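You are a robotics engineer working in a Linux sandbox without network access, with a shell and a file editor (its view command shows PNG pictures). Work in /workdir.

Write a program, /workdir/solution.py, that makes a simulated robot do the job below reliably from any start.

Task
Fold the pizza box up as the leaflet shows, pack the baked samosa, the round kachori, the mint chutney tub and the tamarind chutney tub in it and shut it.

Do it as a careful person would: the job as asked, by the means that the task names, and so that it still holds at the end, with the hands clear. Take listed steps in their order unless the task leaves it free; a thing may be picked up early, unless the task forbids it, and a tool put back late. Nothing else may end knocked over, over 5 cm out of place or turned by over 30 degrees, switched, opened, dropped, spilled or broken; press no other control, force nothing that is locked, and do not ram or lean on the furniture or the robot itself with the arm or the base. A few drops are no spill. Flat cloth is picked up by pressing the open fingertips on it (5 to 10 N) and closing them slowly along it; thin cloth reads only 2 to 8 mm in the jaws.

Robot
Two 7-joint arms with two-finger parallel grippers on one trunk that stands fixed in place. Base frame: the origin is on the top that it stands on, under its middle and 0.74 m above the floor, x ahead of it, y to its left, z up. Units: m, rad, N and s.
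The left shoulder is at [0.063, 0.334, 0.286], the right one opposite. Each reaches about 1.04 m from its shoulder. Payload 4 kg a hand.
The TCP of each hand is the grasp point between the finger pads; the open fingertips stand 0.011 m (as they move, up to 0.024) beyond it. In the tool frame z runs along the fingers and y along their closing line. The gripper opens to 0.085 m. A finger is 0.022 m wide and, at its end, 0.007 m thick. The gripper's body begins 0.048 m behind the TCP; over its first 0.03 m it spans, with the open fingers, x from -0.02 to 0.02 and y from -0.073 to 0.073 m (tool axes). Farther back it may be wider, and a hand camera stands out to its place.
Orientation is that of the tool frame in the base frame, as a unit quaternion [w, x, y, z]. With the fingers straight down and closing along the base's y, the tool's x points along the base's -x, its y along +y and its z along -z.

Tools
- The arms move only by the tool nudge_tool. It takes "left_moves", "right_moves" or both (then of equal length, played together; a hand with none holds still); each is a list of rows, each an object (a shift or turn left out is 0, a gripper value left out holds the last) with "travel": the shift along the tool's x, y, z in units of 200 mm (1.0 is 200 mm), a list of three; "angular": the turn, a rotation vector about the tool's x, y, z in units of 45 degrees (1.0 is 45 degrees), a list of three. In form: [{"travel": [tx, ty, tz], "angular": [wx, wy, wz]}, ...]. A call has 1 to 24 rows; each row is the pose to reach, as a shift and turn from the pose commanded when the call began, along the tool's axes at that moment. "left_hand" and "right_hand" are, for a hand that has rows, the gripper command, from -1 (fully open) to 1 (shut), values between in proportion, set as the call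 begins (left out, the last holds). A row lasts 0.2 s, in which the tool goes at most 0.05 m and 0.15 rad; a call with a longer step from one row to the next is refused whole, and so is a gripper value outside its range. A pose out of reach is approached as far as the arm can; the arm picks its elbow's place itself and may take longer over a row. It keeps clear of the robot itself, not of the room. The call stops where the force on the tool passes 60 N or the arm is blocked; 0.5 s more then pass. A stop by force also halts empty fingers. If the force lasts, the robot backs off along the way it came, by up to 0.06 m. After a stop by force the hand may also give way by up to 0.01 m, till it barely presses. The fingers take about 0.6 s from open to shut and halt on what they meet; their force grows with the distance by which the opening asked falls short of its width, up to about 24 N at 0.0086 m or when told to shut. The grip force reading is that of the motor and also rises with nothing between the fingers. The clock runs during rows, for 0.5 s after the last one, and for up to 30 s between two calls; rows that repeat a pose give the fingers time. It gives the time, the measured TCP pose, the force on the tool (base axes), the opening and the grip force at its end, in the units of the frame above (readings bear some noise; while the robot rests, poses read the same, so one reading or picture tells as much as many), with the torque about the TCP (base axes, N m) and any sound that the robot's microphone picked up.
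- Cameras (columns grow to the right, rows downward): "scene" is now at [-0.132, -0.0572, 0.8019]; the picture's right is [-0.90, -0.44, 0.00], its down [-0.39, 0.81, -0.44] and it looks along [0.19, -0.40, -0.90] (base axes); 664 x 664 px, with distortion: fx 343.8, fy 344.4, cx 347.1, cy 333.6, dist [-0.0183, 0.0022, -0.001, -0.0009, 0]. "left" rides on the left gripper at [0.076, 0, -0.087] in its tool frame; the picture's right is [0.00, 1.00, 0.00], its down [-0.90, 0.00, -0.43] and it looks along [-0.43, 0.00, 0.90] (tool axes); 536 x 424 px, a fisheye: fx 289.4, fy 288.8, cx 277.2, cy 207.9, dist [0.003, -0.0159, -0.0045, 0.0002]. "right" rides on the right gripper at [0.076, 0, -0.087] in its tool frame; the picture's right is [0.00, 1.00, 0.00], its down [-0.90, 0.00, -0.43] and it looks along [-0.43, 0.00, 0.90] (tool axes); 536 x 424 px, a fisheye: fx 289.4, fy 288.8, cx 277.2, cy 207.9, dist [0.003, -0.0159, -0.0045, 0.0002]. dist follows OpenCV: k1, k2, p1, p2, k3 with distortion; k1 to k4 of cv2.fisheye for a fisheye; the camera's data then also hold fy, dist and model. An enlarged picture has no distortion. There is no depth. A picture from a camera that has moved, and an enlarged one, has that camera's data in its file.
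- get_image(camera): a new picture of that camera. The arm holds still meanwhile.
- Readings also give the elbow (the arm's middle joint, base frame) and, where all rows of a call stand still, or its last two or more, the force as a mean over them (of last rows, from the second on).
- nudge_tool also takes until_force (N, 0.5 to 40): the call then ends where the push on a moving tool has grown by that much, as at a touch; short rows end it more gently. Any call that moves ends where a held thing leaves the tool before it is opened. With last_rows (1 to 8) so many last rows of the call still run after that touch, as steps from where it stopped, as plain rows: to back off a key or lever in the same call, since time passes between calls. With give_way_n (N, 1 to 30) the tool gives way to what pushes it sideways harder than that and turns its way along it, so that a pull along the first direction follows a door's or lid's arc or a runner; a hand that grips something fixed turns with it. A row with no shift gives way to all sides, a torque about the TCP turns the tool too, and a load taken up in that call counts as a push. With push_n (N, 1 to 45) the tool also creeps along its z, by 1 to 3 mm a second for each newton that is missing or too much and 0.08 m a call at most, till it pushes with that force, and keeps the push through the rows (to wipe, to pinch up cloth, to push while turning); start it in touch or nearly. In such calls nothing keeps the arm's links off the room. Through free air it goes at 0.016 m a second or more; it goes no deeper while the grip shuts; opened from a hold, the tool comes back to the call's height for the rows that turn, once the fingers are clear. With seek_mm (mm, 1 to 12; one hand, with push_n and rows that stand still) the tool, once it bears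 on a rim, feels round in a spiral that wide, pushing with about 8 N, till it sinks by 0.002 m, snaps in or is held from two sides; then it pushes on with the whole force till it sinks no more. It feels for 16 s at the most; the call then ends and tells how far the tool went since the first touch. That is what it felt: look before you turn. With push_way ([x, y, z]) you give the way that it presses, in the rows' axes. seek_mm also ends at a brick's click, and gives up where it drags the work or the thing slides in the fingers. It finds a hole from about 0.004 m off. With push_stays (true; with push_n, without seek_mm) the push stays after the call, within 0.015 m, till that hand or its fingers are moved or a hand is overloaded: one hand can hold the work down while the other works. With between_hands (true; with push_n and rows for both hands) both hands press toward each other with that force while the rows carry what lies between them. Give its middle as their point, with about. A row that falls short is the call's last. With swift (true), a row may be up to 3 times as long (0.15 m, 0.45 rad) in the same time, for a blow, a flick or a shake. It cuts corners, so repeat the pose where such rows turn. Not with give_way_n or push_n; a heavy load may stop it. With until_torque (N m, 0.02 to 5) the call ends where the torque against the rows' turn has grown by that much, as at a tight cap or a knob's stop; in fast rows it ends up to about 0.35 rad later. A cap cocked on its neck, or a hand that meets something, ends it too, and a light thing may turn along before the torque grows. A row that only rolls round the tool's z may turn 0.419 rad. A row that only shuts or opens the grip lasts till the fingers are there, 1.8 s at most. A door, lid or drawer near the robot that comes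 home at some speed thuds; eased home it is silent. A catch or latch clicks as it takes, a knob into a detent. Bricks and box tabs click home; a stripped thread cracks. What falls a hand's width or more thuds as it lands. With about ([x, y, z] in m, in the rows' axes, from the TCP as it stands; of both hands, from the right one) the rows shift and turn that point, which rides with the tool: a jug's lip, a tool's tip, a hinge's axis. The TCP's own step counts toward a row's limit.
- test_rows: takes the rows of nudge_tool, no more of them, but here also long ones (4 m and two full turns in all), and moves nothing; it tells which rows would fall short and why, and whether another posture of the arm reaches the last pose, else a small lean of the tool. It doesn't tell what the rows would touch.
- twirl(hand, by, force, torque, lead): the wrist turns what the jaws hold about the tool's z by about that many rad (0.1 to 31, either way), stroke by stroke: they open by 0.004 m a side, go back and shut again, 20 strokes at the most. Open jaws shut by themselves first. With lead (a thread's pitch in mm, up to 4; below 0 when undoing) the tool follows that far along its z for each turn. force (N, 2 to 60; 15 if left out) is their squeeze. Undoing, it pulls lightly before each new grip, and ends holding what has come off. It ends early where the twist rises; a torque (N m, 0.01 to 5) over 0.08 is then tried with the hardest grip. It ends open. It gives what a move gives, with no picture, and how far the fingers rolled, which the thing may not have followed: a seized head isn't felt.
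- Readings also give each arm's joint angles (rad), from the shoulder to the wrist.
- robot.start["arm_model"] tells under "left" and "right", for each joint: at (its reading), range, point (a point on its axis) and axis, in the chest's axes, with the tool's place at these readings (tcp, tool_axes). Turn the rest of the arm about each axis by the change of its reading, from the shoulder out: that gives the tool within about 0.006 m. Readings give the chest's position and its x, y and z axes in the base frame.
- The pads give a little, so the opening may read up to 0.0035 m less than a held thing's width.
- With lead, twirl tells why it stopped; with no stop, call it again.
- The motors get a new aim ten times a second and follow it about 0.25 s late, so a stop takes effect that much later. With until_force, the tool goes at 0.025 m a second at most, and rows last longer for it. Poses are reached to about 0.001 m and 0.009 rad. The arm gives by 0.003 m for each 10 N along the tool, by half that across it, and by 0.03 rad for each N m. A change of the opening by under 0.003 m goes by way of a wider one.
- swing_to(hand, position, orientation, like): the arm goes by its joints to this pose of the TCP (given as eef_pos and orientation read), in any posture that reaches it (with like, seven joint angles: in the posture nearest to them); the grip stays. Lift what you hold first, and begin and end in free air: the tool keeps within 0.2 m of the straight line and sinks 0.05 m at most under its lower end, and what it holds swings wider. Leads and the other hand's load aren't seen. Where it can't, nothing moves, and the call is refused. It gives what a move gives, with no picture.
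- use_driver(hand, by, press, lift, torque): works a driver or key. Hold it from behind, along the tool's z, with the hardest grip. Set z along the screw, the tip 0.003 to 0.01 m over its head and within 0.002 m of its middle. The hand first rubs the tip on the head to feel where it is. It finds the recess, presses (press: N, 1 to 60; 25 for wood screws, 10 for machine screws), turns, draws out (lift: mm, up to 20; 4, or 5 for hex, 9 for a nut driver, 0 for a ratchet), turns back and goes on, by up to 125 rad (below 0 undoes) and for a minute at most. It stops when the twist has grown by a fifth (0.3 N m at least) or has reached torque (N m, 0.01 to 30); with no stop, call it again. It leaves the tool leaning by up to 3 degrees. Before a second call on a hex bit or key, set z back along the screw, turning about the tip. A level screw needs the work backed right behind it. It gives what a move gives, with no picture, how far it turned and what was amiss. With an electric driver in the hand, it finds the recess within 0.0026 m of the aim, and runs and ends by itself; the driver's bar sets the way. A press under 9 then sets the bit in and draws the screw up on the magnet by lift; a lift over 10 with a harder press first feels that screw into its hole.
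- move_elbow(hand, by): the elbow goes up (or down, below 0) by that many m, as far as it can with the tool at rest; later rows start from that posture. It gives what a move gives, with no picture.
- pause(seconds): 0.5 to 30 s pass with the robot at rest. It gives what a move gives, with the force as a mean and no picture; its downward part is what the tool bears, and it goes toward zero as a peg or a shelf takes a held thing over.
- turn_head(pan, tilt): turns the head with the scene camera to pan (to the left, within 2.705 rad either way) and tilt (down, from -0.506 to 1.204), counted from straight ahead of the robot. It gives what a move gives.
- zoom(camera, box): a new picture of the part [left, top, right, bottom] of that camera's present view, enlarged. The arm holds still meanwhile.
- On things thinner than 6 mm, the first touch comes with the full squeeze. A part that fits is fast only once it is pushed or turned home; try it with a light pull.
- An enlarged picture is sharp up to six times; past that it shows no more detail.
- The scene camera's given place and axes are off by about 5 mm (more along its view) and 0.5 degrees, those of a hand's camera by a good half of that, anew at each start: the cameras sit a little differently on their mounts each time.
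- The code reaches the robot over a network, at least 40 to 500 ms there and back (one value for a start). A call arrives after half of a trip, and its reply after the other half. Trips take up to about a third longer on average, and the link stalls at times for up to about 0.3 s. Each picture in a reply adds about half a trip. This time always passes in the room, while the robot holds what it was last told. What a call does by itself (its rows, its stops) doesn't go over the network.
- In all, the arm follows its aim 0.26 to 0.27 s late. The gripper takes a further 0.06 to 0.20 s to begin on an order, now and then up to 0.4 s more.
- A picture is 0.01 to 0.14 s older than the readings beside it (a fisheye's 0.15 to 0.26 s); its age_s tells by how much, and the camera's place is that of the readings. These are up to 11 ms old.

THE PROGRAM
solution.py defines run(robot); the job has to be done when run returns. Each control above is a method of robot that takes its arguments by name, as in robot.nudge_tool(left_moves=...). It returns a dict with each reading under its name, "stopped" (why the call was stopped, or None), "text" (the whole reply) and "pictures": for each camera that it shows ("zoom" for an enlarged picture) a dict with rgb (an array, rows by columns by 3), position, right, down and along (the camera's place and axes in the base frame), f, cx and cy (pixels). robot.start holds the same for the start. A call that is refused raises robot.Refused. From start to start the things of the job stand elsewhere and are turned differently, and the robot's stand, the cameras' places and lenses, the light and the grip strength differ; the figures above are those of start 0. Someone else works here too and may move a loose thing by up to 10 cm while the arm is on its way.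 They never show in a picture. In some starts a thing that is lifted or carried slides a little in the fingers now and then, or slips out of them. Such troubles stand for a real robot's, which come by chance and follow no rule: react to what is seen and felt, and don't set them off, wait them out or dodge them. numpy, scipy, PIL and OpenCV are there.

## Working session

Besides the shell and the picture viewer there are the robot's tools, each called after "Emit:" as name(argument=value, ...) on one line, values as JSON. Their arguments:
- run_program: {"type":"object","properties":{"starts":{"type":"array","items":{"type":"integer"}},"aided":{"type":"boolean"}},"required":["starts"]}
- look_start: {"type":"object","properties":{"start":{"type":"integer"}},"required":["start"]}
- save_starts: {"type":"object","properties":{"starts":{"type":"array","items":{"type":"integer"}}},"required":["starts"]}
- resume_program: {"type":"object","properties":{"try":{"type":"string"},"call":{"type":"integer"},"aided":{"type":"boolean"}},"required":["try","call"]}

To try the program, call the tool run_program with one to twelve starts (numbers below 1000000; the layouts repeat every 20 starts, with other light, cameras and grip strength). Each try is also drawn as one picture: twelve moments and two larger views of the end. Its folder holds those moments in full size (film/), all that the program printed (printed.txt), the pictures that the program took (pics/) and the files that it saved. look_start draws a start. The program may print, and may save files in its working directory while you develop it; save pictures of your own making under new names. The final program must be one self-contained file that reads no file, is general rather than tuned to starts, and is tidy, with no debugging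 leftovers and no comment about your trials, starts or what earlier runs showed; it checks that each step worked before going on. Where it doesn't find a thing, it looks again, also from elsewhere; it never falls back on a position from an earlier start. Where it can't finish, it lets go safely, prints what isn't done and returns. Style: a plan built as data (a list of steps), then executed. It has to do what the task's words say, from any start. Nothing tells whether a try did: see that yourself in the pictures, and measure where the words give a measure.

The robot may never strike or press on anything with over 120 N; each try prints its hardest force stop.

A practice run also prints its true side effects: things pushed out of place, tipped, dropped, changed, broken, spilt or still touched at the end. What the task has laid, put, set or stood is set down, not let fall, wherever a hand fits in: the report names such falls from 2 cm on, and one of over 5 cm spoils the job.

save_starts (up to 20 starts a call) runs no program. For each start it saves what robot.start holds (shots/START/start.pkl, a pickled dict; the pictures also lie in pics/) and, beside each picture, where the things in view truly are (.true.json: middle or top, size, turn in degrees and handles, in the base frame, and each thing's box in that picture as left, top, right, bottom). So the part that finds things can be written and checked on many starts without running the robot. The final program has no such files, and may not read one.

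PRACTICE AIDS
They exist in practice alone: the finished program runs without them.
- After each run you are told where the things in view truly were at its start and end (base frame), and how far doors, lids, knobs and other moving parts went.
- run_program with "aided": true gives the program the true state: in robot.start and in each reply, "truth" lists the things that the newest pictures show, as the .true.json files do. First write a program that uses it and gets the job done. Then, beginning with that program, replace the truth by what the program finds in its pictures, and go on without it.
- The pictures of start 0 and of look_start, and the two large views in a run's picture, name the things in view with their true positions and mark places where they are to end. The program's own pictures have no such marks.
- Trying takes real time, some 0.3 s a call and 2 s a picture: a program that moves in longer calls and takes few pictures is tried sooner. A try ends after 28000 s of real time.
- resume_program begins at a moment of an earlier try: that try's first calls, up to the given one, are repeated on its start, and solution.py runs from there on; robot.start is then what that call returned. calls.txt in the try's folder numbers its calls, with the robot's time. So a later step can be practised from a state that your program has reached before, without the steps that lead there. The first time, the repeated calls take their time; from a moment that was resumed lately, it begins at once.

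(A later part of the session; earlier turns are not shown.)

```bash
cd /workdir; cat dev/src/60_folds.py
```

```text
# ---------------------------------------------------------------- two hands on the box

HOLD_FORCE = 40.0                # with which the holding hand presses the box on the counter
GENTLY = 0.004                   # length of a row that lands a finger on something hard


class Grip:
    """One hand at work on the box. Its poses and forces are in the box's frame."""

    def __init__(self, rig, choice, origin):
        self.rig, self.hand, self.style, self.origin = rig, choice.hand, choice.style, origin
        self.way_in, self.way_out = list(inv(origin) @ choice.poses), []

    def go(self, poses, stride=0.046):
        self.rig.go(self.hand, self.origin @ np.array(poses), stride=stride)

    def aim(self):
        return inv(self.origin) @ self.rig.aim[self.hand]

    def pose(self):
        return inv(self.origin) @ self.rig.pose(self.hand)

    def force(self):
        return self.rig.force(self.hand) @ self.origin[:3, :3]

    def land(self):
        """Set the shut fingers down at the end of the way in."""
        *above, spot = self.way_in
        self.way_out = self.way_in[::-1]
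        self.go(above[1:] + line(above[-1], raised(spot, -0.012), 1.5 * GENTLY), stride=0.025)
        if self.force()[2] < 3:
            raise Failed("the box was not felt under the holding hand")

    def leave(self):
        if self.way_out:
            self.rig.move(self.hand, self.origin @ np.array(self.way_out), stride=0.04)

    def brace(self, sideways=(0, 0), down=HOLD_FORCE):
        """Press down, and lean against a sideways push that the other hand is going to give."""
        for _ in range(4):
            force = self.force()
            excess = force - (*sideways, down)
            if norm(excess) < 4:
                break
            self.way_out.insert(0, self.aim())
            give = np.clip((self.pose() - self.aim())[2, 3] / max(force[2], 3), 0.0003, 0.001)
            grown = force[:2] * max(1, down / max(force[2], 10)) - sideways
            self.go([shift(*np.clip(np.r_[grown / 1600, excess[2] * give], -0.015, 0.015)) @ self.aim()], stride=0.008)

    def bear_down(self, force, seconds):
        """Press straight down with about this force for a while: a crease sets the more, the longer it is held."""
        for _ in range(4):
            missing = force - self.force()[2]
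            if missing < 0.15 * force:
                break
            self.go([raised(self.aim(), -missing / 2900)], stride=0.005)
        self.rig.call("pause", seconds=seconds)

    def catch_edge(self, finger, reach, push):
        """Slide a fingertip along the counter till it pushes on a panel's edge with about this force.

        finger(u, z) is the tool u out and z up from the panel's crease. Returns the edge's u, how far
        the aim lies beyond it, and the z that keeps the fingertip on the counter.
        """
        down, lean = -0.003, (push - 3) / STIFFNESS + 0.003
        outward = (finger(1, 0) - finger(0, 0))[:3, 3]
        self.go([finger(reach + 0.009, z) for z in (0.012, 0.005, 0.002, 0, down)], stride=0.03)
        down += np.clip((self.force()[2] - 4) / STIFFNESS, -0.0015, 0.001)
        for _ in range(4):
            self.go([finger(reach - lean, down)], stride=GENTLY)
            force = self.force() @ outward
            if force > 0.9 * push:
                edge = reach + (self.pose() - finger(reach, 0))[:3, 3] @ outward
                return edge, edge - reach + lean, down
            lean += min((1.1 * push - force) / STIFFNESS * 1.4, 0.006)
        raise Failed("the panel's edge was not felt")

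    def lift_edge(self, finger, reach, push, scrub):
        """Lift a panel that lies flat to 65 degrees.

        Friction on the edge lifts it at first, by the angle scrub. The panel then springs back to a
        little above the counter, and the fingertip takes it again, now from below its edge.
        """
        edge, lean, down = self.catch_edge(finger, reach, push)

        def arc(inward, sink, angles):
            return [finger((edge - inward) * cos(a), max((edge - inward) * sin(a) - sink, down)) for a in angles]

        clear = finger(edge + 0.005, 0.3 * reach * sin(scrub))
        self.go(arc(lean, 0.002, scrub * np.array([0, 0.2, 0.45, 0.7, 1, 1, 0.65]))
                + [clear] + line(clear, finger(edge + 0.005, down), 0.8 * GENTLY))
        self.go([finger(edge, down)] + arc(0.8 * lean, 0.0045, (0, 8, 14, 21)) + arc(0.5 * lean, 0.0045, (30, 41, 53, 65)))
        if self.force() @ (finger(1, 0) - finger(0, 0))[:3, 3] < 0.08 / reach:
            raise Failed("its edge slipped off the finger")


# ---------------------------------------------------------------- the folds
# A style lists the values that a pose may be varied by, each with its cost in metres of clearance.

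LEANS = {0: 0, 12: 0.004, -12: 0.004, 24: 0.012, -24: 0.012}
STOOPS = {0: 0, 9: 0.007, 18: 0.022}
FLIPS = {1: 0, -1: 0}
TURNS = dict.fromkeys(range(0, 360, 30), 0)
TILTS = {15: 0, 27: 0.001, 37: 0.003, 46: 0.005, 55: 0.009}


def poker(spot, lean, stoop, flip):
    """The shut tool with its narrow side facing along -x of the spot and its lowest corner on the spot."""
    return (spot @ rx(lean) @ ry(-stoop) @ shift(PAD_HALF, PAD_THICK * np.sign(lean), tip_length(0))
            @ rz(90 + 90 * flip) @ DOWN)


def presser(turn, tilt):
    """The shut tool, tilted towards a heading, with its lowest edge at the origin."""
    return rz(turn) @ ry(tilt) @ DOWN @ shift(PAD_HALF * np.sign(tilt), 0, -tip_length(0))


class Fold:
    """A fold that one hand makes while the other holds the box down, planned in the box's frame.

    A kind of fold says by which styles and path the working hand goes, which panels it touches, where the
    other may press, what states the box passes through, and which outcomes a look has to tell apart,
    the wanted one first.
    """

    footing = 0.03               # how far inside the counter's edge the holding hand must press
    together = slice(None)       # the working hand's poses that the holding hand has to be clear of
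    remedy = ()                  # the kind of fold that is made again when this one fails

    def __init__(self, name, angles):
        self.name, self.box = name, Box(np.eye(4), angles)
        self.held, self.crease, self.reach = self.box, self.box.crease(name), length_of(name)
        self.describe()
        self.passes = [self.held] + [self.held.folded(state) for state in self.states]
        self.bulk = np.concatenate([box.points() for box in self.passes])

    def work(self):
        return Ways(self.path, self.styles).avoiding([self.held], self.touched, slack=0.012, first_ball=4)

    def holds(self):
        def path(spot, turn, tilt):
            return [shift(*spot, CARD + z) @ presser(turn, tilt) for z in (0.075, 0.012, 0)]

        return Ways(path, [self.spots, TURNS, TILTS]).avoiding(self.passes, ["floor"])

    def finger(self, style, u, z):
        """The tool with its fingertip u out and z up from the crease."""
        return poker(self.crease @ shift(u, style[0], z), *style[1:4])

    def take_hold(self, holder):
        holder.land()
        holder.brace(-6 * self.crease[:2, 0])

    def is_made(self, angles):
        return angles[self.name] > self.least


class Flap(Fold):
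    """A flat panel is lifted by its edge and pressed right over; it springs back by about half."""

    def on_arc(self, style, angle):
        radius = self.reach - 0.0085
        return self.finger(style, radius * cos(angle) + 0.0015 * sin(angle), radius * sin(angle) - 0.0015 * cos(angle))

    def path(self, *style):
        return [self.finger(style, self.reach + 0.01, 0.08), self.finger(style, self.reach + 0.01, 0),
                self.on_arc(style, 90), self.on_arc(style, self.most), raised(self.on_arc(style, 90), 0.05)]

    def lift(self, worker):
        style = worker.style
        if self.box.angles[self.name] < 22:
            worker.lift_edge(functools.partial(self.finger, style), self.reach, 15, 32)
        else:
            worker.go([self.finger(style, self.reach + 0.01, 0.008)] + [self.on_arc(style, a) for a in range(13, 66, 13)], 0.03)


class Side(Flap):
    most, least = 175, 80

    def describe(self):
        ears = [self.name.replace("side", end + " ear") for end in ("front", "back")]
        self.touched = [self.name] + ears
        self.styles = [{0: 0, 0.03: 0.006, -0.03: 0.006, 0.06: 0.015, -0.06: 0.015}, LEANS, STOOPS, FLIPS]
        self.spots = {(-self.crease[0, 0] * x, y): 0.3 * abs(y) for x in (0.01, 0.04) for y in (-0.03, 0, 0.03)}
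        self.states = [{self.name: angle, **dict.fromkeys(ears, -35 * (angle > 90))} for angle in (50, 92, 160)]
        self.outcomes = [self.states[1]] + [{self.name: angle} for angle in (0, 15, 35, 60)]

    def make(self, worker, holder):
        style = worker.style
        self.lift(worker)
        worker.go([self.on_arc(style, a) for a in (78, 92, 106, 120, 134)]
                  + [self.finger(style, -0.042, 0.022), self.finger(style, -0.049, 0.010)])
        worker.bear_down(28, 7.5)
        worker.go([self.finger(style, -0.046, 0.006), self.finger(style, -0.044, 0.018)], stride=0.015)
        worker.go([self.on_arc(style, a) for a in range(145, 60, -13)] + [self.finger(style, 0.03, 0.1)])


class Wing(Flap):
    """The holding hand presses the lid flat, which rocks the tray up behind it."""

    most, rest, least = 168, 100, 85

    def describe(self):
        box = self.box.folded({"lid": self.box.angles["lid"] / 2})
        self.held = box.moved(box.folded({"back wall": 0, "lid": 0}).panels()["lid"] @ inv(box.panels()["lid"]))
        self.crease, self.touched = self.held.crease(self.name), [self.name, "lid"]
        side = round(self.crease[0, 0])
        self.styles = [{-side * y: 0.2 * abs(y + 0.01) for y in (0.01, -0.01, -0.035)}, LEANS, STOOPS, FLIPS]
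        self.states = [{self.name: angle} for angle in (self.rest, self.most)]
        self.outcomes = [{self.name: angle} for angle in (self.rest, 0, 0.25 * self.rest, 0.5 * self.rest)]

    def holds(self):
        wall, lid = self.box.angles["back wall"], self.box.angles["lid"]
        slopes = [(a, lid) for a in np.linspace(wall + 22, 0, 7)] + [(0, 4), (0, 0)]
        lids = [self.box.folded({"back wall": a, "lid": b}).panels()["lid"] for a, b in slopes]

        def path(spot, turn, tilt):
            return [shift(*place(pose, (*spot, CARD / 2))) @ presser(turn, tilt) for pose in lids]

        ways = Ways(path, [{(0.085, 0): 0, (0.085, 0.015): 0.001, (0.085, -0.015): 0.001}, TURNS, TILTS])
        return ways.avoiding(self.passes, ["lid", "back wall"])

    def make(self, worker, holder):
        style = worker.style
        self.lift(worker)
        worker.go([self.on_arc(style, a) for a in [*range(78, self.most, 14), self.most]])
        if self.most > 160:
            worker.bear_down(14, 3)
        worker.go([self.on_arc(style, a) for a in np.arange(self.most - 14, 0.36 * self.most, -13)]
                  + [self.finger(style, 0.045, 0.05), self.finger(style, 0.045, 0.1)])


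class LidFlap(Wing):
    """The flap gets only half a fold: its spring against the front wall is what keeps the lid shut."""

    most, rest, least = 110, 53, 35


class Ear(Fold):
    """An ear is swept round almost to its side wall, so that it springs back to about square.

    The fingertip keeps low and turns with the ear: a higher push would tip the wall and jam the ear.
    """

    most, seconds, rest, least = 162, 0, 84, 55

    def describe(self):
        self.side, self.end = (1 if "right" in self.name else -1), (-1 if "front" in self.name else 1)
        self.first = 20 if self.box.angles[self.name] > 70 else -68
        self.touched = [self.name, PANELS[self.name].parent]
        self.styles = [{(0, 0): 0.004, (10, 0): 0, (20, 0): 0, (30, 0): 0.004, (20, 10): 0.008, (30, 10): 0.008}, FLIPS]
        self.spots = {(x, -self.end * y): 0 for x in (-0.04, 0, 0.04) for y in (0, 0.03)}
        self.states = [{self.name: angle} for angle in (self.rest, 30, 125)]
        self.outcomes = [{self.name: angle} for angle in (self.rest, -35, -15, 10)]

    def finger(self, style, angle, radius=0.038, z=0.007):
        (lean, inward), flip = style
        side, end = self.side, self.end
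        along, normal = np.array([-side * sin(angle), end * cos(angle), 0]), np.array([side * cos(angle), end * sin(angle), 0])
        turn = rx(-end * lean) @ ry(-side * inward) @ rz(side * end * np.clip(angle, -25, 140) + 90 + 90 * flip) @ DOWN
        depth, low = np.abs(np.array([normal, (0, 0, 1)]) @ turn[:3, :2]) @ (PAD_HALF, PAD_THICK)
        tip = (side * 0.0915, end * 0.0935, z + low) + radius * along + (depth + CARD / 2) * normal
        return shift(*tip) @ turn @ shift(z=-tip_length(0))

    def path(self, *style):
        return ([self.finger(style, self.first, 0.05, z) for z in (0.08, 0.007)]
                + [self.finger(style, a) for a in np.linspace(max(self.first, 0), self.most, 4)] + [self.finger(style, 60, z=0.08)])

    def take_hold(self, holder):
        holder.land()
        holder.brace()

    def make(self, worker, holder):
        finger = functools.partial(self.finger, worker.style)
        worker.go([finger(self.first, 0.05), finger(self.first + 18, 0.044)]
                  + [finger(a) for a in [*range(self.first + 34, self.most, 14), self.most]], stride=0.03)
        if self.seconds:
            worker.rig.call("pause", seconds=self.seconds)
        worker.go([finger(a) for a in range(146, 60, -14)] + [finger(60, z=0.08)], stride=0.03)


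class FirmEar(Ear):
    """A back ear is set past square, so that it cannot hold the back wall down.

    That takes a push which the side walls stand only after the front wall has locked them.
    """

    most, seconds, rest = 172, 6, 98


class Front(Fold):
    """The front wall is stood up and the inner wall rolled down over the ears till its tabs click in."""

    span = 0.1067                # from the front crease to the inner wall's edge
    least = 75

    def describe(self):
        self.touched = FRONT_STRIP
        self.styles = [{0: 0}, LEANS, {0: 0}, FLIPS]
        self.spots = {(x, y): 0.04 * abs(x) for x in (-0.04, 0, 0.04) for y in (0.025, 0.05)}
        self.states = [dict(zip(FRONT_STRIP, angles)) for angles in ((45, 0, 0), (90, 10, 10), (90, 70, 50))]
        self.outcomes = [dict(zip(FRONT_STRIP, angles)) for angles in ((90, 90, 90), (0, 0, 0), (20, 8, 8), (35, 20, 20), (48, 46, 45))]
        self.outcomes[0].update({side + part: 90 for side in HANDS for part in (" side", " front ear")})

    def stroke(self, style, *points):
        return [self.finger(style, u / 1000, z / 1000) for u, z in points]

    def path(self, *style):
        return self.stroke(style, (117, 100), (117, 0), (60, 70), (-21, 90), (-59, 32), (-28, 14), (-40, 100))

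    def make(self, worker, holder):
        stroke = functools.partial(self.stroke, worker.style)
        if self.box.angles["wall top"] > 30:
            worker.go(stroke((50, 62), (25, 62), (13, 65), (0, 68), (-20, 66), (-35, 58), (-44, 48), (-50, 36)), stride=0.02)
        else:
            if self.box.angles["front wall"] < 12:
                worker.lift_edge(functools.partial(self.finger, worker.style), self.span, 12, 24)
            else:
                worker.go(stroke((117, 6), (95, 12), (85, 40), (65, 65), (40, 84)), stride=0.03)
            worker.go(stroke(*ROLL_PATH), stride=0.012)
        worker.go(stroke((-56, 18), (-47, 9), (-42, 5)), stride=0.012)
        self.drive_home(worker, holder, stroke)

    def drive_home(self, worker, holder, stroke):
        """The tabs scrape over the floor, and the box gives way a little: the holding hand tells how far."""
        origin, anchor = worker.origin, tips(holder.pose())

        def follow():
            worker.origin = origin @ shift(*(tips(holder.pose()) - anchor)[:2])

        holder.brace((0, -12))
        for u, z in ((-35, 5), (-26, 13), (-20, 17), (-14, 20), (-9, 22), (-4, 24)):
            follow()
            worker.go(stroke((u, z)), stride=0.005)
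            follow()
            if place(inv(self.crease), tips(worker.pose()))[0] + PAD_HALF > -0.0105 or norm(worker.force()) > 42:
                break
        worker.go(stroke((-30, z - 5), (-40, 30), (-40, 75)), stride=0.02)
        holder.brace(down=25)
        follow()
        worker.go(stroke((-15, 75), (-15, 59), (-15, 55), (-15, 52), (-15, 49)), stride=0.02)
        if worker.force()[2] > 4:
            worker.bear_down(20, 0.5)
        worker.go(stroke((-16, 60), (-16, 120)))


ROLL_PATH = ((12, 90), (-20, 92), (-38, 82), (-44, 64), (-50, 46), (-68, 36))


class Lid(Fold):
    """The back wall and the lid are stood up; they spring back more than half way.

    Friction on its edge lifts the lid off the counter, so that a slanting finger gets under it.
    """

    hinge, span = length_of("back wall"), length_of("lid") + length_of("flap")
    least, remedy = 10, FirmEar

    def describe(self):
        self.touched = ["flap", "lid"]
        self.styles = [{0: 0, 0.04: 0.004, -0.04: 0.004}, LEANS, FLIPS, {35: 0, 25: 0.008}]
        self.spots = {(x, y): 0.04 * abs(x) for x in (-0.04, 0, 0.04) for y in (-0.04, -0.01)}
        self.states = [{"back wall": angle, "lid": 26} for angle in (0, 40, 80)]
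        self.outcomes = [{"back wall": wall, "lid": lid, "flap": flap} for wall, lid, flap in ((26, 15, 11), (0, 0, 0), (0, 10, 8), (0, 28, 11), (0, 50, 11))]

    def finger(self, style, u, z):
        return poker(self.crease @ shift(self.hinge + u, style[0], z), style[1], 0, style[2])

    def under(self, style, wall, lid=None, radius=0.208, below=0.015):
        lid = min(14 + wall, 24) if lid is None else lid
        u, z = self.hinge * cos(wall) + radius * cos(wall + lid), self.hinge * sin(wall) + radius * sin(wall + lid)
        return poker(self.crease @ shift(u, style[0], z - below * cos(wall + lid)), style[1], -style[3], style[2])

    def path(self, *style):
        under = functools.partial(self.under, style)
        return [self.finger(style, self.span + 0.01, 0.08), self.finger(style, self.span + 0.01, 0), under(0, 0, self.span + 0.02, -0.03),
                under(30), under(60), under(92), under(20, radius=self.span + 0.03, below=-0.02)]

    def make(self, worker, holder):
        finger, under, span = functools.partial(self.finger, worker.style), functools.partial(self.under, worker.style), self.span
        if self.box.angles["lid"] < 9:
            edge, lean, down = worker.catch_edge(finger, span, 9)

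            def arc(inward, angles):
                return [finger((edge - inward) * cos(a), max((edge - inward) * sin(a) - 0.003, down)) for a in angles]

            worker.go(arc(lean, (1.5, 5, 10, 17, 25, 34, 27)) + arc(0, [18]) + arc(-0.007, [11]), stride=0.035)
        slant = 2 * PAD_HALF * sin(worker.style[3]) + 0.004
        worker.go([under(0, 0, span + 0.03, -0.028), under(0, 0, span + 0.02, -slant), under(0, 0, 0.21, -slant)]
                  + [under(a) for a in (0, 10, 20, 32, 44, 56, 68, 80, 88, 92, 92, 92)], stride=0.035)
        worker.go([under(a) for a in range(80, 19, -12)]
                  + [under(18, radius=span + 0.03), under(20, radius=span + 0.03, below=-0.06)], stride=0.04)


class Shut(Fold):
    """One hand swings the lid over and presses it down. The other stops the box from sliding, then tucks the flap in."""

    footing, together = -np.inf, slice(-2, None)

    def describe(self):
        self.first = min(self.box.angles["back wall"] + 0.8 * self.box.angles["lid"], 56)
        self.touched = LID_STRIP
        self.styles = [LEANS, {0: 0, -10: 0.004}, FLIPS]
        self.states = [self.swung(angle) for angle in (60, 90, 120, 150, 180)]
        self.outcomes = [{"back wall": wall, "lid": lid, "flap": flap} for wall, lid, flap in
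                         ((89, 93, 87), (20, 10, 53), (40, 25, 55), (50, 45, 58), (70, 60, 60), (88, 70, 70))]

    @staticmethod
    def swung(angle):
        wall = min(90, angle, 50 + (angle - 50) * 0.68)
        return {"back wall": wall, "lid": angle - wall}

    def behind(self, style, angle, radius=None, below=None):
        """The finger on the back of the lid at this angle, on its edge at first and then nearer its hinge."""
        radius = radius or np.interp(angle, (88, 98, 128, 160), (length_of("lid"), 0.16, 0.125, 0.1))
        below = (0.018 * (angle < 90) if below is None else below) - 2 * PAD_HALF * max(0, sin(angle - 180 - style[1]))
        lid = self.box.folded(self.swung(angle)).panels()["lid"]
        return poker(shift(*place(lid, (radius, 0, -CARD / 2)) - (0, 0, below)) @ rz(90), *style)

    @staticmethod
    def before(style, y, z):
        return poker(shift(0, y, z - 2 * PAD_HALF * sin(style[1])) @ rz(-90), *style)

    def path(self, *style):
        return [self.behind(style, self.first, 0.205, below) for below in (-0.07, 0.025)] + [self.behind(style, a) for a in (60, 88, 130, 180)]

    def holds(self):
        def path(*style):
            return [self.before(style, y, z) for y, z in ((-0.125, 0.11), (-0.125, 0.025), (-0.14, 0.085), (-0.068, 0.059))]

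        return Ways(path, [LEANS, {-10: 0, -20: 0.004}, FLIPS]).avoiding([self.box], slack=0.012, first_ball=4)

    def is_made(self, angles):
        return angles["back wall"] + angles["lid"] > 174

    def take_hold(self, holder):
        holder.way_out = [self.before(holder.style, -0.13, 0.12)]
        holder.go([self.before(holder.style, y, 0.025) for y in (-0.125, -0.1)], stride=0.025)

    def make(self, worker, holder):
        behind, before = functools.partial(self.behind, worker.style), functools.partial(self.before, holder.style)

        def crease_at(angle):
            return 0.095 + length_of("lid") * cos(angle)

        worker.go([worker.way_in[1]] + [behind(a) for a in [*np.linspace(self.first, 58, 4), *range(68, 119, 10)]], stride=0.025)
        holder.go([before(-0.125, 0.03), before(-0.14, 0.085)], stride=0.025)
        worker.go([behind(a) for a in (128, 138, 148, 160)], stride=0.02)
        holder.go([before(-0.112, 0.077), before(-0.098, 0.065), before(crease_at(160) + 0.008, 0.059)], stride=0.012)
        for angle, over in ((166, 0.008), (171, 0.007), (176, 0.003)):
            holder.go([before(crease_at(angle) + over, 0.059)], stride=0.006)
            worker.go([behind(angle)], stride=0.006)
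        holder.go([before(-0.115, 0.062), before(-0.125, 0.12)], stride=0.02)
        worker.go([behind(180)], stride=0.006)
        worker.bear_down(14, 2)
        worker.go([behind(180, below=-0.01), behind(180, below=-0.1)], stride=0.02)
```

```bash
cd /workdir; cat dev/src/70_schedule.py
```

```text
# ---------------------------------------------------------------- moving things about

SLANTS = {0: 0, 15: 0.002, -15: 0.002, 30: 0.006, -30: 0.006}
WALL_GRIP = 0.04                 # opening with which the jaws come down over a wall
GRASP, HOVER = 0.027, 0.09       # height of the TCP at a snack, and how far above that a snack is carried
LOOSE, LOAD = 0.066, 0.03        # opening that frees a snack, and how far a snack hangs below the TCP


@functools.cache
def fingertip(turn, tilt):
    return shift(y=0.06, z=CARD) @ presser(turn, tilt)


@functools.cache
def wall_grip(side, lean, flip):
    return shift(side * 0.093, 0, 0.022) @ rx(lean) @ shift(z=tip_length(0)) @ rz(90 * flip) @ DOWN


def walls_up(box):
    return {side: 0 for side, name in ((1, "right side"), (-1, "left side")) if box.angles[name] > 70}


def effort(start, goal):
    return norm(goal[:2, 3] - start[:2, 3]) + 0.002 * abs(wrap(heading(goal) - heading(start)))


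def track(start, goal, count):
    """The poses of a thing that slides straight from start to goal."""
    turn, travel = wrap(heading(goal) - heading(start)), goal[:3, 3] - start[:3, 3]
    return np.array([shift(*start[:3, 3] + s * travel) @ rz(heading(start) + s * turn) for s in np.linspace(0, 1, count)])


def slide_ways(box, goal):
    """Ways to slide the box: by a wall in the jaws or, while it is flat, under the fingertips."""
    stops = np.array([raised(box.pose, 0.08), *track(box.pose, goal, 5), raised(goal, 0.08)])
    if walls_up(box):
        return Ways(lambda *style: stops @ wall_grip(*style), [walls_up(box), LEANS, FLIPS], WALL_GRIP)
    return Ways(lambda *style: stops @ fingertip(*style), [TURNS, SLANTS])


def jaw_ways(spot, turns, width):
    """Ways for the jaws to come down on a spot and go up again."""
    def path(turn, tilt):
        return [spot @ shift(z=GRASP + z) @ turns[turn] @ ry(tilt) @ DOWN for z in (HOVER, 0, HOVER)]

    return Ways(path, [dict.fromkeys(range(len(turns)), 0), {tilt: 3 * cost for tilt, cost in SLANTS.items()}], width)


ROUND_GRASPS = [rz(turn) for turn in range(0, 360, 45)]
CORNER_GRASPS = [rz(corner) @ shift(0.004) @ rz(turn) for corner in (0, 120, 240) for turn in (90, -90)]


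# ---------------------------------------------------------------- the plan

Step = namedtuple("Step", "stage kind name")
PLAN = [                         # the steps of one stage may come in any order; those without a kind pack a snack
    Step(1, Side, "left side"), Step(1, Side, "right side"),
    Step(2, Ear, "left front ear"), Step(2, Ear, "right front ear"),
    Step(2, Ear, "left back ear"), Step(2, Ear, "right back ear"),
    Step(3, Front, "front wall"),
    Step(4, FirmEar, "left back ear"), Step(4, FirmEar, "right back ear"),
    Step(5, Lid, "back wall"),
    Step(6, Wing, "left wing"), Step(6, Wing, "right wing"), Step(6, LidFlap, "flap"),
    Step(7, None, "baked samosa"), Step(8, None, "round kachori"),
    Step(9, None, "mint chutney tub"), Step(10, None, "tamarind chutney tub"),
    Step(11, Shut, "lid"),
]
SLOTS = {name: shift(0.036 * x, 0.036 * y, CARD) for name, (x, y) in zip(SNACKS, ((-1, 1), (1, -1), (1, 1), (-1, -1)))}

Visit = namedtuple("Visit", "merit legs pose steps zone")
Mishap = namedtuple("Mishap", "step pose")


def gap_to(zone, places):
    """How far places on the counter are from a zone of discs (x, y, radius)."""
    return (cdist(places[..., :2], zone[:, :2]) - zone[:, 2]).min(1)


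def footprint(points):
    return np.c_[points[:, :2], np.full(len(points), 0.02)]


class Scheduler:
    """Works out where the box has to lie for each step. It leaves the snacks out of account: they can be moved."""

    def __init__(self, planner):
        self.planner, self.scene, self.mishaps = planner, planner.scene, []
        self.columns = np.array([TRUNK[0, :2]] + [arm.shoulder[:2] for arm in planner.rig.arms.values()])
        wanted = {step: step.kind(step.name, {}).outcomes[0] for step in PLAN if step.kind}
        self.folds = {step: step.kind(step.name, [item for other in wanted for item in wanted[other].items()
                                                  if other != step and other.stage <= step.stage]) for step in wanted}

    def clearance(self, points, poses):
        """How far the box's points are, at each pose, from the clutter, the robot's columns and from toppling off.

        Card that lies flat passes under the columns.
        """
        placed = points @ poses[:, :3, :3].swapaxes(1, 2) + poses[:, None, :3, 3]
        columns = norm(placed[:, points[:, 2] > 0.008, None, :2] - self.columns, axis=-1).min(1, initial=1) - 0.055
        footing = np.minimum(self.scene.inland(poses[:, :3, 3]) - 0.04, self.scene.inland(placed.mean(1)) - 0.03)
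        return np.c_[self.scene.clutter(placed).min(1), columns, footing]

    def can_slide(self, box, goal):
        gap = self.clearance(box.shape(), track(box.pose, goal, int(effort(box.pose, goal) / 0.015) + 2))
        if (gap < np.minimum(0.008, gap[0] - 0.003)).any():
            return False
        ways = slide_ways(box, goal)
        return any(choice.score > 0.02 for hand in HANDS for choice in self.planner.rank(hand, ways, skip=SNACKS, keep=1))

    def places(self, box):
        """Places that the box can be slid to, the nearest first, as (effort, poses on the way). Flat, it is not turned."""
        dice = np.random.default_rng(len(self.mishaps))
        count, turn = (2000, 120) if walls_up(box) else (6000, 0)
        scatter = dice.normal(size=(count, 3)) * dice.uniform(0.05, 1, (count, 1)) * (0.3, 0.5, turn)
        poses = np.array([shift(x, y) @ box.pose @ rz(turn) for x, y, turn in scatter])
        poses = poses[self.clearance(box.shape(), poses).min(1) > 0.012]
        _, spread = np.unique(np.round(np.c_[poses[:, :2, 3] / 0.025, poses[:, :2, 0] * 5]), axis=0, return_index=True)
        tree = [(0.0, [box.pose])]
        yield tree[0]
        for pose in sorted(poses[spread], key=lambda pose: effort(box.pose, pose)):
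            links = sorted((spent + 0.15 + effort(way[-1], pose), effort(way[-1], pose), i) for i, (spent, way) in enumerate(tree))
            for spent, _, i in links[:3] + sorted(links[3:], key=lambda link: link[1])[:2]:
                if self.can_slide(Box(tree[i][1][-1], box.angles), pose):
                    tree.append((spent, tree[i][1] + [pose]))
                    yield tree[-1]
                    break

    def prospect(self, step, pose):
        """How well a step can be done with the box at this pose, and the zone that has to be free of snacks for it."""
        fold = self.folds[step]
        pairs = self.clearance(fold.bulk, pose[None]).min() > 0.004 and self.planner.pairs(fold, pose, SNACKS)
        if not pairs:
            return -1, None
        score, worker, holder = pairs[0]
        balls = np.r_[worker.balls.reshape(-1, 4), holder.balls.reshape(-1, 4)]
        zone = np.r_[footprint(place(pose, fold.bulk)), balls[balls[:, 2] - balls[:, 3] < 0.05][:, [0, 1, 3]]]
        return score - 0.025 * sum(mishap.step == step and effort(mishap.pose, pose) < 0.05 for mishap in self.mishaps), zone

    def visit(self, box, spent, way, todo, least):
        """What can be done after the box has been slid this way: as many of the next steps as score enough."""
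        steps, scores, zones = [], [], []
        for _, stage in itertools.groupby(todo, key=lambda step: step.stage):
            stage = list(stage)
            for step in stage:
                score, zone = self.prospect(step, way[-1])
                if score > least:
                    steps, scores, zones = steps + [step], scores + [score], zones + [zone]
            if not set(stage) <= set(steps):
                break
        if not steps:
            return None
        zones += [footprint(place(pose, box.shape())) for leg in zip(way, way[1:])
                  for pose in track(*leg, int(effort(*leg) / 0.04) + 2)]
        zone = np.concatenate(zones)
        snacks = np.array([pose[:2, 3] for pose in self.scene.snacks.values()])
        merit = (len(steps) + 10 * np.mean(scores) + 10 * min(scores) - spent * (2 if walls_up(box) else 4)
                 - 0.3 * (gap_to(zone, snacks) < 0.045).sum() - (gap_to(zone, self.columns) < 0.035).sum())
        return Visit(merit, way[1:], way[-1], steps, zone)

    def schedule(self, todo):
        """The visits that get these steps done. The snacks are packed where the box is going to be shut."""
        box, visits, folds = self.scene.box, [], [step for step in todo if step.kind]
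        while folds:
            for least in (0.055, 0.0):
                found = filter(None, (self.visit(box, spent, way, folds, least) for spent, way in self.places(box)))
                visit = max(itertools.islice(found, 25), key=lambda visit: visit.merit, default=None)
                if visit:
                    break
            else:
                if visits:
                    return visits
                raise Failed(f"there is no place where the hands can work on the {folds[0].name}")
            box = Box(visit.pose, box.angles)
            for step in visit.steps:
                box = box.folded(self.folds[step].outcomes[0])
            folds = [step for step in folds if step not in visit.steps]
            visits.append(visit._replace(steps=[step for step in todo if step in visit.steps or not (step.kind or folds)]))
        return visits

    def transfers(self, name, start, goal):
        """(score, pick, put) for the ways to take a snack from start to goal, the best first."""
        grasps = CORNER_GRASPS if name == "baked samosa" else ROUND_GRASPS
        ends = [(jaw_ways(spot, turns, width).avoiding([self.scene.box], ["floor"], slack=0.004))
                for spot, turns, width in ((start, grasps, OPEN), (goal, ROUND_GRASPS, LOOSE))]
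        found = []
        for hand in HANDS:
            picks, puts = [self.planner.rank(hand, ways, skip=[name], keep=40) for ways in ends]
            found += [(pick.score + put.score - 0.01 * effort(pick.poses[0], put.poses[0]), pick, put)
                      for pick in picks for put in puts if pick.style[1] == put.style[1]]
        return sorted(found, key=lambda transfer: -transfer[0])

    def parking(self, name, zones, slot):
        """A free spot for a snack, outside as many of the zones as may be, from which it can go on to its slot."""
        scene, start = self.scene, self.scene.snacks[name]
        spots = GROUND[::3, ::3].reshape(-1, 3)
        spots = spots[(scene.inland(spots) > 0.05) & (scene.distance(spots + (0, 0, 0.02), [name]) > 0.06)
                      & (cdist(spots[:, :2], self.columns).min(1) > 0.11) & (norm(spots - start[:3, 3], axis=1) < 1)
                      & (gap_to(np.r_[zones[0], footprint(scene.box.points())], spots) > 0.06)]
        costs = (norm(spots - start[:3, 3], axis=1) + norm(spots - slot[:3, 3], axis=1)
                 + sum(0.5 * (gap_to(zone, spots) < 0.06) for zone in zones))
        found = []
        for i in np.argsort(costs):
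            there = self.transfers(name, start, shift(*spots[i]))
            if there:
                onward = self.transfers(name, shift(*spots[i]), slot)
                found.append((10 * there[0][0] + 10 * (onward[0][0] if onward else 0) - costs[i], i))
            if len(found) == 12:
                break
        if not found:
            raise Failed(f"there is no free spot for the {name}")
        return shift(*spots[max(found)[1]])
```

```bash
cd /workdir; cat dev/src/80_job.py; cat dev/aid.py; cat dev/x.sh
```

```text
# ---------------------------------------------------------------- looking

HIGH = 0.34                      # a TCP at this height is clear of everything on the counter


@functools.cache
def views(turns=(0, 180)):
    """Ways to point a hand at the box, in the box's frame. The picture's long side should lie along the box."""
    def path(bearing, tilt, turn, skew):
        return [shift(y=0.06) @ rz(bearing) @ ry(tilt) @ rz(turn + skew - bearing) @ shift(z=0.3) @ DOWN]

    return Ways(path, [dict.fromkeys(range(0, 360, 45), 0), {12: 0, 24: 0.002, 36: 0.008, 48: 0.02},
                       dict.fromkeys(turns, 0), {0: 0, 30: 0.003, -30: 0.003, 60: 0.01, -60: 0.01}])


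class Observer:
    """Moves the hands through free air and keeps the scene up to date."""

    def __init__(self, robot):
        self.rig, self.scene = Rig(robot), Scene()
        self.planner = Planner(self.rig, self.scene)
        self.fixes, self.greys = {camera: np.zeros(6) for camera in HANDS + ("scene",)}, {}

    @property
    def box(self):
        return self.scene.box

    def travel(self, moves):
        for hand, rows, width in moves:
            self.rig.go(hand, rows + rows[-1:] * 2, width, stride=0.05)
            lift = self.rig.arms[hand].elbow_up(self.rig.pose(hand)[None])[0][0] - self.rig.elbow(hand)
            if norm(lift) > 0.04:
                self.rig.call("move_elbow", hand=hand, by=float(lift[2] + 0.01))

    def reach(self, choices, width):
        """Bring a hand to the start of the best choice that there is a route to, and return that choice."""
        for choice in sorted(choices, key=lambda choice: -choice.score):
            for moves, _ in self.planner.approaches(self.planner.stances(), choice.hand, choice.poses, width):
                self.travel(moves)
                return choice
        return None

    def stand_back(self, hand, keep_off=(), elsewhere=False):
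        """Take a hand to a view of the box, clear of the other arm and of the balls to keep off, or else aside.

        Tells whether it has the view.
        """
        stances, side = self.planner.stances(), 1 if hand == "left" else -1
        others = np.r_[stances[OTHER[hand]].balls, np.reshape(keep_off, (-1, 4))]

        def merit(choice):
            rows = len(line(stances[hand].pose, choice.poses[0]))
            return choice.score + 0.04 * side * choice.poses[0][1, 3] - 0.0008 * rows - (elsewhere and rows < 4)

        choices = [choice for choice in self.planner.rank(hand, views(), self.box.pose, keep=None)
                   if gaps(choice.balls, others[None]).min() > APART + 0.03]
        routes = (self.planner.route(stances, hand, choice.poses, 0.0) for choice in sorted(choices, key=merit)[:-9:-1])
        view = next(filter(None, routes), None)
        found = view or next(self.planner.parkings(stances, hand), None)
        self.travel(found[:1] if found else [])
        return bool(view)

    def photo(self, camera):
        robot = np.concatenate([balls for hand in HANDS for balls in (self.rig.balls(hand), self.rig.arms[hand].stub)])
        photo = Photo(self.rig.picture(camera), camera, robot, self.fixes[camera])
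        return photo.develop(self.greys[camera]) if camera in self.greys else photo

    def sweep_head(self):
        for pan in sorted((-1.3, 0, 1.3), key=lambda pan: abs(pan - np.sign(self.rig.reading["head pan, tilt"][0]))):
            self.rig.call("turn_head", pan=pan, tilt=1.1)
            yield self.photo("scene")

    def sweep_hands(self, x, turn):
        for y in (0.12, 0.36, 0.6, 0.85):
            for hand, side in zip(HANDS, (1, -1)):
                ways = Ways(lambda flip: [shift(x, side * y, HIGH) @ rz(turn + flip) @ DOWN], [{0: 0, 180: 0.05}])
                if self.reach(self.planner.rank(hand, ways), 0.0):
                    yield self.photo(hand)

    def develop(self, photos, counter):
        for camera in {photo.camera for photo in photos} - set(self.greys):
            self.greys[camera] = grey_of([photo for photo in photos if photo.camera == camera], counter)
        return [photo.develop(self.greys[photo.camera]) for photo in photos]

    def survey(self):
        """Find the counter, the flat box, the snacks and everything that is in the way."""
        scene, close = self.scene, []
        for hand in HANDS:
            self.travel([Move(hand, [raised(self.rig.aim[hand], max(0, HIGH - self.rig.aim[hand][2, 3]))], 0.0)])
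        wide = self.develop(list(self.sweep_head()), level_grid((0.15, 0), 0.25, CELL, 0))
        scene.find_counter(wide)
        for x, turn in ((0.33, 180), (0.3, 0), (0.55, 180)):
            close += self.develop(list(self.sweep_hands(x, turn)), GROUND[scene.bare])
            scene.snacks = spot_snacks(close)
            missing = [name for name in SNACKS if name not in scene.snacks] + ["box"] * (not scene.find_blank(close))
            if not missing:
                return scene.carve(wide + close + list(self.sweep_head()))
        raise Failed("not in sight: " + ", ".join(missing))

    def calibrate(self):
        """Both hands look at the flat box from both sides, which tells how their cameras sit."""
        photos = []
        for hand in HANDS:
            for turn in (0, 180):
                if self.reach(self.planner.rank(hand, views((turn,)), self.box.pose), 0.0):
                    photos.append(self.photo(hand))
        self.scene.box = refine(photos, self.box, {}, calibrate=True) if photos else self.box

    def look(self, outcomes=({},)):
        """Fit the box to what the hands see, from other places if need be, and note snacks that have moved."""
        for _ in range(3):
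            photos = [self.photo(hand) for hand in HANDS]
            box = fit_box(photos, self.box, outcomes)
            if agreement(photos, box) > 0.5:
                self.scene.move_box(box)
                return self.scene.move_snacks(spot_snacks(photos))
            for hand in HANDS:
                self.stand_back(hand, elsewhere=True)
        raise Failed("the box is not in sight")

    def look_for(self, name):
        """Look for a snack from above where it was, then all along the counter."""
        ways = Ways(lambda turn: [self.scene.snacks[name] @ shift(z=HIGH) @ rz(turn) @ DOWN], [TURNS])
        choice = self.reach([choice for hand in HANDS for choice in self.planner.rank(hand, ways)], 0.0)
        for photo in itertools.chain([self.photo(choice.hand)] if choice else [], self.sweep_hands(0.33, 180)):
            if name in self.scene.move_snacks(spot_snacks([photo]), lost=name):
                return
        raise Failed(f"the {name} is not in sight")


# ---------------------------------------------------------------- the job

SETBACKS = 12                    # how many failed attempts the job puts up with


class Job(Observer):
    """Carries the plan out. Each action checks its own result and raises Failed if it went wrong."""

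    def __init__(self, robot):
        super().__init__(robot)
        self.scheduler, self.todo = Scheduler(self.planner), list(PLAN)
        self.calibrated = self.forewarned = False

    def work(self):
        while self.todo:
            visits = self.scheduler.schedule(self.todo)
            try:
                while visits:
                    self.pay(visits)
                    visits.pop(0)
            except Failed as error:
                print("Setback:", error)
                self.scheduler.mishaps.append(Mishap(next(step for step in visits[0].steps if step.kind and step in self.todo), visits[0].pose))
                if len(self.scheduler.mishaps) > SETBACKS:
                    raise
                self.let_go()
                for hand in HANDS:
                    self.stand_back(hand)
                self.look()

    def pay(self, visits):
        """Make the first of the visits: clear its zone, slide the box there and do its steps."""
        zones, last = [visit.zone for visit in visits], visits[-1].pose
        for name, pose in list(self.scene.snacks.items()):
            if gap_to(zones[0], pose[None, :3, 3])[0] < 0.045 and not self.scene.is_packed(name):
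                self.transfer(name, self.scheduler.parking(name, zones, last @ SLOTS[name]))
        for pose in visits[0].legs:
            self.slide(pose)
        if not self.calibrated:
            self.calibrate()
            self.calibrated = True
        for step in visits[0].steps:
            self.fold(step) if step.kind else self.pack(step.name, zones)
            self.todo.remove(step)

    def let_go(self):
        """Set down what a hand still carries, and lift the hands out of the work."""
        for hand in sorted(HANDS, key=lambda hand: abs(self.rig.force(hand)[2])):
            self.withdraw(hand)

    def withdraw(self, hand):
        rig = self.rig
        if rig.laden == hand:
            rig.move(hand, [raised(rig.aim[hand], GRASP - 0.003 - rig.aim[hand][2, 3])], until_force=4)
            rig.laden = None
        if rig.aim[hand][2, 3] < 0.13:
            if rig.squeezing(hand):
                rig.move(hand, [rig.aim[hand]], rig.opening(hand) + 0.02)
            rig.move(hand, [raised(rig.aim[hand], 0.14 - rig.aim[hand][2, 3])], stride=0.025)

    def check_box(self, hand):
        """A last look from close by, in case the box was moved while the hand was on its way."""
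        self.forewarned = not self.forewarned and has_moved(self.photo(hand), self.box, self.scene.snack_balls())
        if self.forewarned:
            raise Failed("the box is not where it was")

    def slide(self, goal):
        """Slide the box to a pose. Under the fingertips it slips, so it takes more than one stroke."""
        rig, gain = self.rig, 1.3
        for _ in range(7):
            start, gripped = self.box.pose, bool(walls_up(self.box))
            miss = goal[:3, 3] - start[:3, 3]
            if (effort(start, goal) if gripped else norm(miss)) < 0.012:
                return
            stroke = unit(miss) * min(gain * norm(miss), 0.22)
            ways = slide_ways(self.box, goal if gripped else shift(*stroke) @ start)
            choice = self.reach([choice for hand in HANDS for choice in self.planner.rank(hand, ways, keep=6)], ways.width)
            if not choice:
                raise Failed("no hand can slide the box")
            self.check_box(choice.hand)
            hand, (_, *way, above) = choice.hand, choice.poses
            if gripped:
                rig.go(hand, way[:1], stride=0.03)
                rig.go(hand, way[:1], 0.0)
                rig.go(hand, way[1:], stride=0.02)
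                rig.go(hand, way[-1:], WALL_GRIP)
                rig.go(hand, [above])
                self.scene.move_box(Box(goal, self.box.angles))
            else:
                rig.go(hand, [raised(way[0], z) for z in (0.01, -0.005, -0.005)], stride=0.025)
                rig.go(hand, [raised(pose, -0.005) for pose in way[1:]], stride=0.012)
                rig.go(hand, [raised(way[-1], 0.004), above])
                self.scene.move_box(self.box.moved(shift(*stroke / gain)))
            self.stand_back(hand)
            self.look()
            gain = np.clip(norm(stroke) / (norm(self.box.pose[:3, 3] - start[:3, 3]) + 1e-3), 1.1, 1.8)
        raise Failed("the box did not slide into place")

    def team_up(self, fold):
        """Choices for the working and the holding hand, and the moves that bring each to its start."""
        planner, resting = self.planner, self.box
        for _, worker, holder in planner.pairs(fold, resting.pose)[:16]:
            for moves, stances in itertools.islice(planner.approaches(planner.stances(), holder.hand, holder.poses, 0.0), 2):
                self.scene.box = fold.held.moved(resting.pose)
                found = planner.route(stances, worker.hand, worker.poses, 0.0)
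                self.scene.box = resting
                if found:
                    return worker, holder, moves, found[0]
        raise Failed(f"the hands have no room to fold the {fold.name}")

    def fold(self, step):
        fold, resting = step.kind(step.name, self.box.angles), self.box
        work, hold, moves, move = self.team_up(fold)
        worker, holder = Grip(self.rig, work, resting.pose), Grip(self.rig, hold, resting.pose)
        self.travel(moves)
        self.check_box(holder.hand)
        self.scene.box, self.rig.heard, in_view = fold.held.moved(resting.pose), "", False
        try:
            fold.take_hold(holder)
            self.travel([move])
            fold.make(worker, holder)
            self.scene.box = self.box.folded(fold.outcomes[0])
            in_view = self.stand_back(worker.hand, hold.balls)
        except Failed as error:
            print("Setback:", error)
            self.withdraw(worker.hand)
        self.scene.box = resting.folded(fold.outcomes[0])
        holder.leave()
        for hand in [holder.hand] + [worker.hand] * (not in_view):
            self.stand_back(hand)
        self.scene.box = resting
        self.look(fold.outcomes)
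        if not fold.is_made(self.box.angles):
            self.todo = [other for other in PLAN if other in self.todo or other.kind is fold.remedy]
            raise Failed(f"the {step.name} did not stay folded")

    def pack(self, name, zones):
        """Put a snack in its slot, by way of a spot on the counter if no hand reaches both."""
        slot = self.box.pose @ SLOTS[name]
        if not self.scene.is_packed(name):
            if not self.scheduler.transfers(name, self.scene.snacks[name], slot):
                self.transfer(name, self.scheduler.parking(name, zones, slot))
            self.transfer(name, slot)

    def hover(self, name, goal):
        """Bring a hand over a snack, such that it can take it on to the goal. Returns the pick and the put."""
        planner = self.planner
        for _, pick, put in self.scheduler.transfers(name, self.scene.snacks[name], goal)[:24]:
            for moves, stances in itertools.islice(planner.approaches(planner.stances(), pick.hand, pick.poses, OPEN), 2):
                if any(planner.approaches(stances, put.hand, put.poses, LOOSE, LOAD)):
                    self.travel(moves)
                    return pick, put
        raise Failed(f"no hand can move the {name}")

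    def transfer(self, name, goal):
        """Pick a snack up and set it down on the goal."""
        rig, scene = self.rig, self.scene
        for _ in range(4):
            known = scene.snacks[name]
            pick, put = self.hover(name, goal)
            if name not in scene.move_snacks(spot_snacks([self.photo(pick.hand)], known[:3, 3], 0.16)):
                self.look_for(name)
                continue
            seen = scene.snacks[name]
            turn = wrap(3 * (heading(seen) - heading(known))) / 3 * (name == "baked samosa")
            if effort(known, shift(*seen[:3, 3]) @ rz(heading(known) + turn / 3)) < 0.02:
                break
        else:
            raise Failed(f"the {name} is not where it was seen")
        hand, grasp = pick.hand, shift(*seen[:3, 3]) @ rz(turn) @ shift(*-known[:3, 3]) @ pick.poses[1]
        rig.go(hand, [raised(grasp, 0.035)], stride=0.03)
        if rig.touch(hand, grasp, 12):
            raise Failed(f"the fingers met something beside the {name}")
        rig.go(hand, [grasp], 0.0)
        self.check_grip(hand, name)
        rig.laden = hand
        try:
            rig.go(hand, [raised(grasp, HOVER)], stride=0.03)
            self.check_grip(hand, name)
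            moves, _ = next(self.planner.approaches(self.planner.stances(), hand, put.poses, LOOSE, LOAD), (None, None))
            if not moves:
                raise Failed(f"there is no way for the {name}")
            self.travel(moves)
            rig.go(hand, [raised(put.poses[1], 0.015)], stride=0.025)
            self.check_grip(hand, name)
        except Failed:
            scene.snacks[name] = shift(*rig.pose(hand)[:2, 3])
            raise
        rig.touch(hand, raised(put.poses[1], -0.002), 3)
        rig.laden, scene.snacks[name] = None, goal
        rig.go(hand, [rig.aim[hand]], rig.opening(hand) + 0.014)
        rig.go(hand, put.poses[2:], stride=0.03)
        scene.move_snacks(spot_snacks([self.photo(hand)], goal[:3, 3], 0.1))
        if effort(goal, shift(*scene.snacks[name][:3, 3]) @ rz(heading(goal))) > 0.03:
            raise Failed(f"the {name} is not where it was set down")

    def check_grip(self, hand, name):
        if not 0.035 < self.rig.opening(hand) < 0.062:
            raise Failed(f"the {name} is not in the jaws")


def run(robot):
    job = Job(robot)
    try:
        job.survey()
        job.work()
        print("The box is folded, packed and shut.")
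    except (Failed, robot.Refused) as error:
        job.let_go()
        print(f"Stopped: {error}. Not done:", ", ".join(("fold the " if step.kind else "pack the ") + step.name for step in job.todo))


# ---------------------------------------------------------------- development only
import time
np.set_printoptions(precision=4, suppress=True, linewidth=220)
SHORT = {"left lid wing": "left wing", "right lid wing": "right wing", "lid flap": "flap"}
TRUTH = {}


def absorb(reply):
    for thing in reply.get("truth") or []:
        TRUTH[thing["name"]] = thing


def true_box():
    b = TRUTH["pizza box"]
    return Box(shift(*b["centre"][:2]) @ rz(b["yaw"]),
               {SHORT.get(n[10:], n[10:]): t["now"] for n, t in TRUTH.items() if n.startswith("pizza box ") and "now" in t})


def brief(name):
    return "".join(word[0] for word in name.split())


def note(self, tag, hand=None, *extra):
    if hand:
        absorb(self.rig.robot.get_image(camera=hand))
    b, t = true_box(), TRUTH["pizza box"]
    text = " ".join(f"{brief(n)}={a:.0f}" for n, a in b.angles.items() if abs(a) > 1.5)
    off = inv(shift(*self.box.pose[:2, 3]) @ rz(heading(self.box.pose))) @ b.pose
    line_ = f"{self.rig.reading['time_s']:.0f}s {tag}: {text} | off {off[:2,3]*1000} {heading(off):.1f} tilt {t['tilt']}"
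    if hand:
        line_ += f" F {(b.pose[:3,:3].T @ self.rig.force(hand)).round(1)} H {self.rig.force(OTHER[hand])[2]} w {self.rig.opening(hand)}"
    print(line_, *[np.round(e, 4) for e in extra], self.rig.heard)
    self.rig.heard = ""


Job.note = note
_team = Job.team_up


def team(self, *a, **k):
    t0 = time.process_time()
    r = _team(self, *a, **k)
    p = inv(self.box.pose) @ self.rig.pose(self.holder)
    print("  team", r, "holder", place(p, (0, 0, 0.024)).round(3), (-p[:3, 2]).round(2), "cpu %.1f" % (time.process_time() - t0))
    return r


Job.team_up = team
_call = Rig.call
COUNT = [0]


def call(self, tool, **k):
    t0 = time.time()
    r = _call(self, tool, **k)
    hand = k.get("hand") or ("left" if "left_moves" in k else "right")
    B = true_box().pose if "pizza box" in TRUTH else np.eye(4)
    p = inv(B) @ self.pose(hand)
    with open("log.txt", "a") as f:
        print(f"{self.reading['time_s']:.1f} rt{time.time()-t0:.1f} {tool[:5]} {hand[0]} n{len(k.get(hand+'_moves',[]))} {k.get('until_force','')}",
              "tip", (1000 * place(p, (0, 0, tip_length(self.opening(hand))))).round(1), "F", (B[:3, :3].T @ self.force(hand)).round(1),
              "O", (B[:3, :3].T @ self.force(OTHER[hand])).round(1), "w", self.opening(hand), "q", self.joints(hand).round(2), (r or "")[:70], file=f)
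        extra = [l for l in self.reading["text"].splitlines() if not l.startswith(("left_", "right_", "time_s", "chest", "head"))]
        extra = [l for l in extra if "joints allow" not in l]
        if extra: print("      ", " / ".join(extra)[:400], file=f)
    return r


Rig.call = call

ARM_MODEL = {'left': {'at': [0.47909, 0.54873, 1.05086, 1.37811, -0.47194, 1.47952, -2.59391], 'range': [[-3.05433, 3.05433], [-2.19911, 2.19911], [-3.05433, 3.05433], [0.03491, 2.53073], [-3.05433, 3.05433], [-2.04204, 2.04204], [-3.05433, 3.05433]], 'point': [[0.06, 0.33, -0.1283], [0.0625, 0.3348, 0.0], [0.1628, 0.2899, 0.1795], [0.2629, 0.2343, 0.3562], [0.4429, 0.3373, 0.3343], [0.5331, 0.3921, 0.3247], [0.5332, 0.3919, 0.1572]], 'axis': [[0.0, 0.0, -1.0], [0.4609, 0.8875, 0.0], [0.4628, -0.2404, 0.8532], [-0.4282, 0.7822, 0.4526], [0.8504, 0.5182, -0.0909], [-0.5203, 0.854, -0.0002], [0.0004, 0.0, -1.0]], 'slides': [False, False, False, False, False, False, False], 'tcp': [0.5333, 0.3919, 0.0152], 'tool_axes': [[-1.0, 0.0004, -0.0004], [0.0004, 1.0, 0.0], [0.0004, 0.0, -1.0]]}, 'right': {'at': [0.74613, 0.37001, -0.05742, 1.53135, 0.02147, 1.24058, 2.3349], 'range': [[-3.05433, 3.05433], [-2.19911, 2.19911], [-3.05433, 3.05433], [0.03491, 2.53073], [-3.05433, 3.05433], [-2.04204, 2.04204], [-3.05433, 3.05433]], 'point': [[0.06, -0.33, -0.1283], [0.0636, -0.3339, 0.0], [0.1238, -0.287, 0.1962], [0.1751, -0.2309, 0.3925], [0.307, -0.0841, 0.3251], [0.3762, -0.0116, 0.2908], [0.3761, -0.0114, 0.1233]], 'axis': [[0.0, 0.0, 1.0], [-0.6788, 0.7343, 0.0], [-0.2655, -0.2454, -0.9323], [-0.7169, 0.6969, 0.0207], [-0.6546, -0.6831, 0.324], [-0.7219, 0.692, 0.0003], [0.0001, -0.0004, 1.0]], 'slides': [False, False, False, False, False, False, False], 'tcp': [0.3761, -0.0114, -0.0188], 'tool_axes':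 [[-1.0, 0.0002, 0.0001], [0.0002, 1.0, 0.0004], [-0.0001, 0.0004, -1.0]]}}
_init = Rig.__init__


def init(self, robot):
    if "arm_model" not in robot.start:
        robot.start["arm_model"] = ARM_MODEL
        print("resumed")
    _init(self, robot)
    self.width = {hand: min(OPEN, self.opening(hand)) for hand in HANDS}


Rig.__init__ = init
#!/bin/bash
# dev/x.sh files... : experiment build
cd /workdir; cat dev/src/[0-9]*.py "$@" > solution.py; python3 -m py_compile solution.py
```

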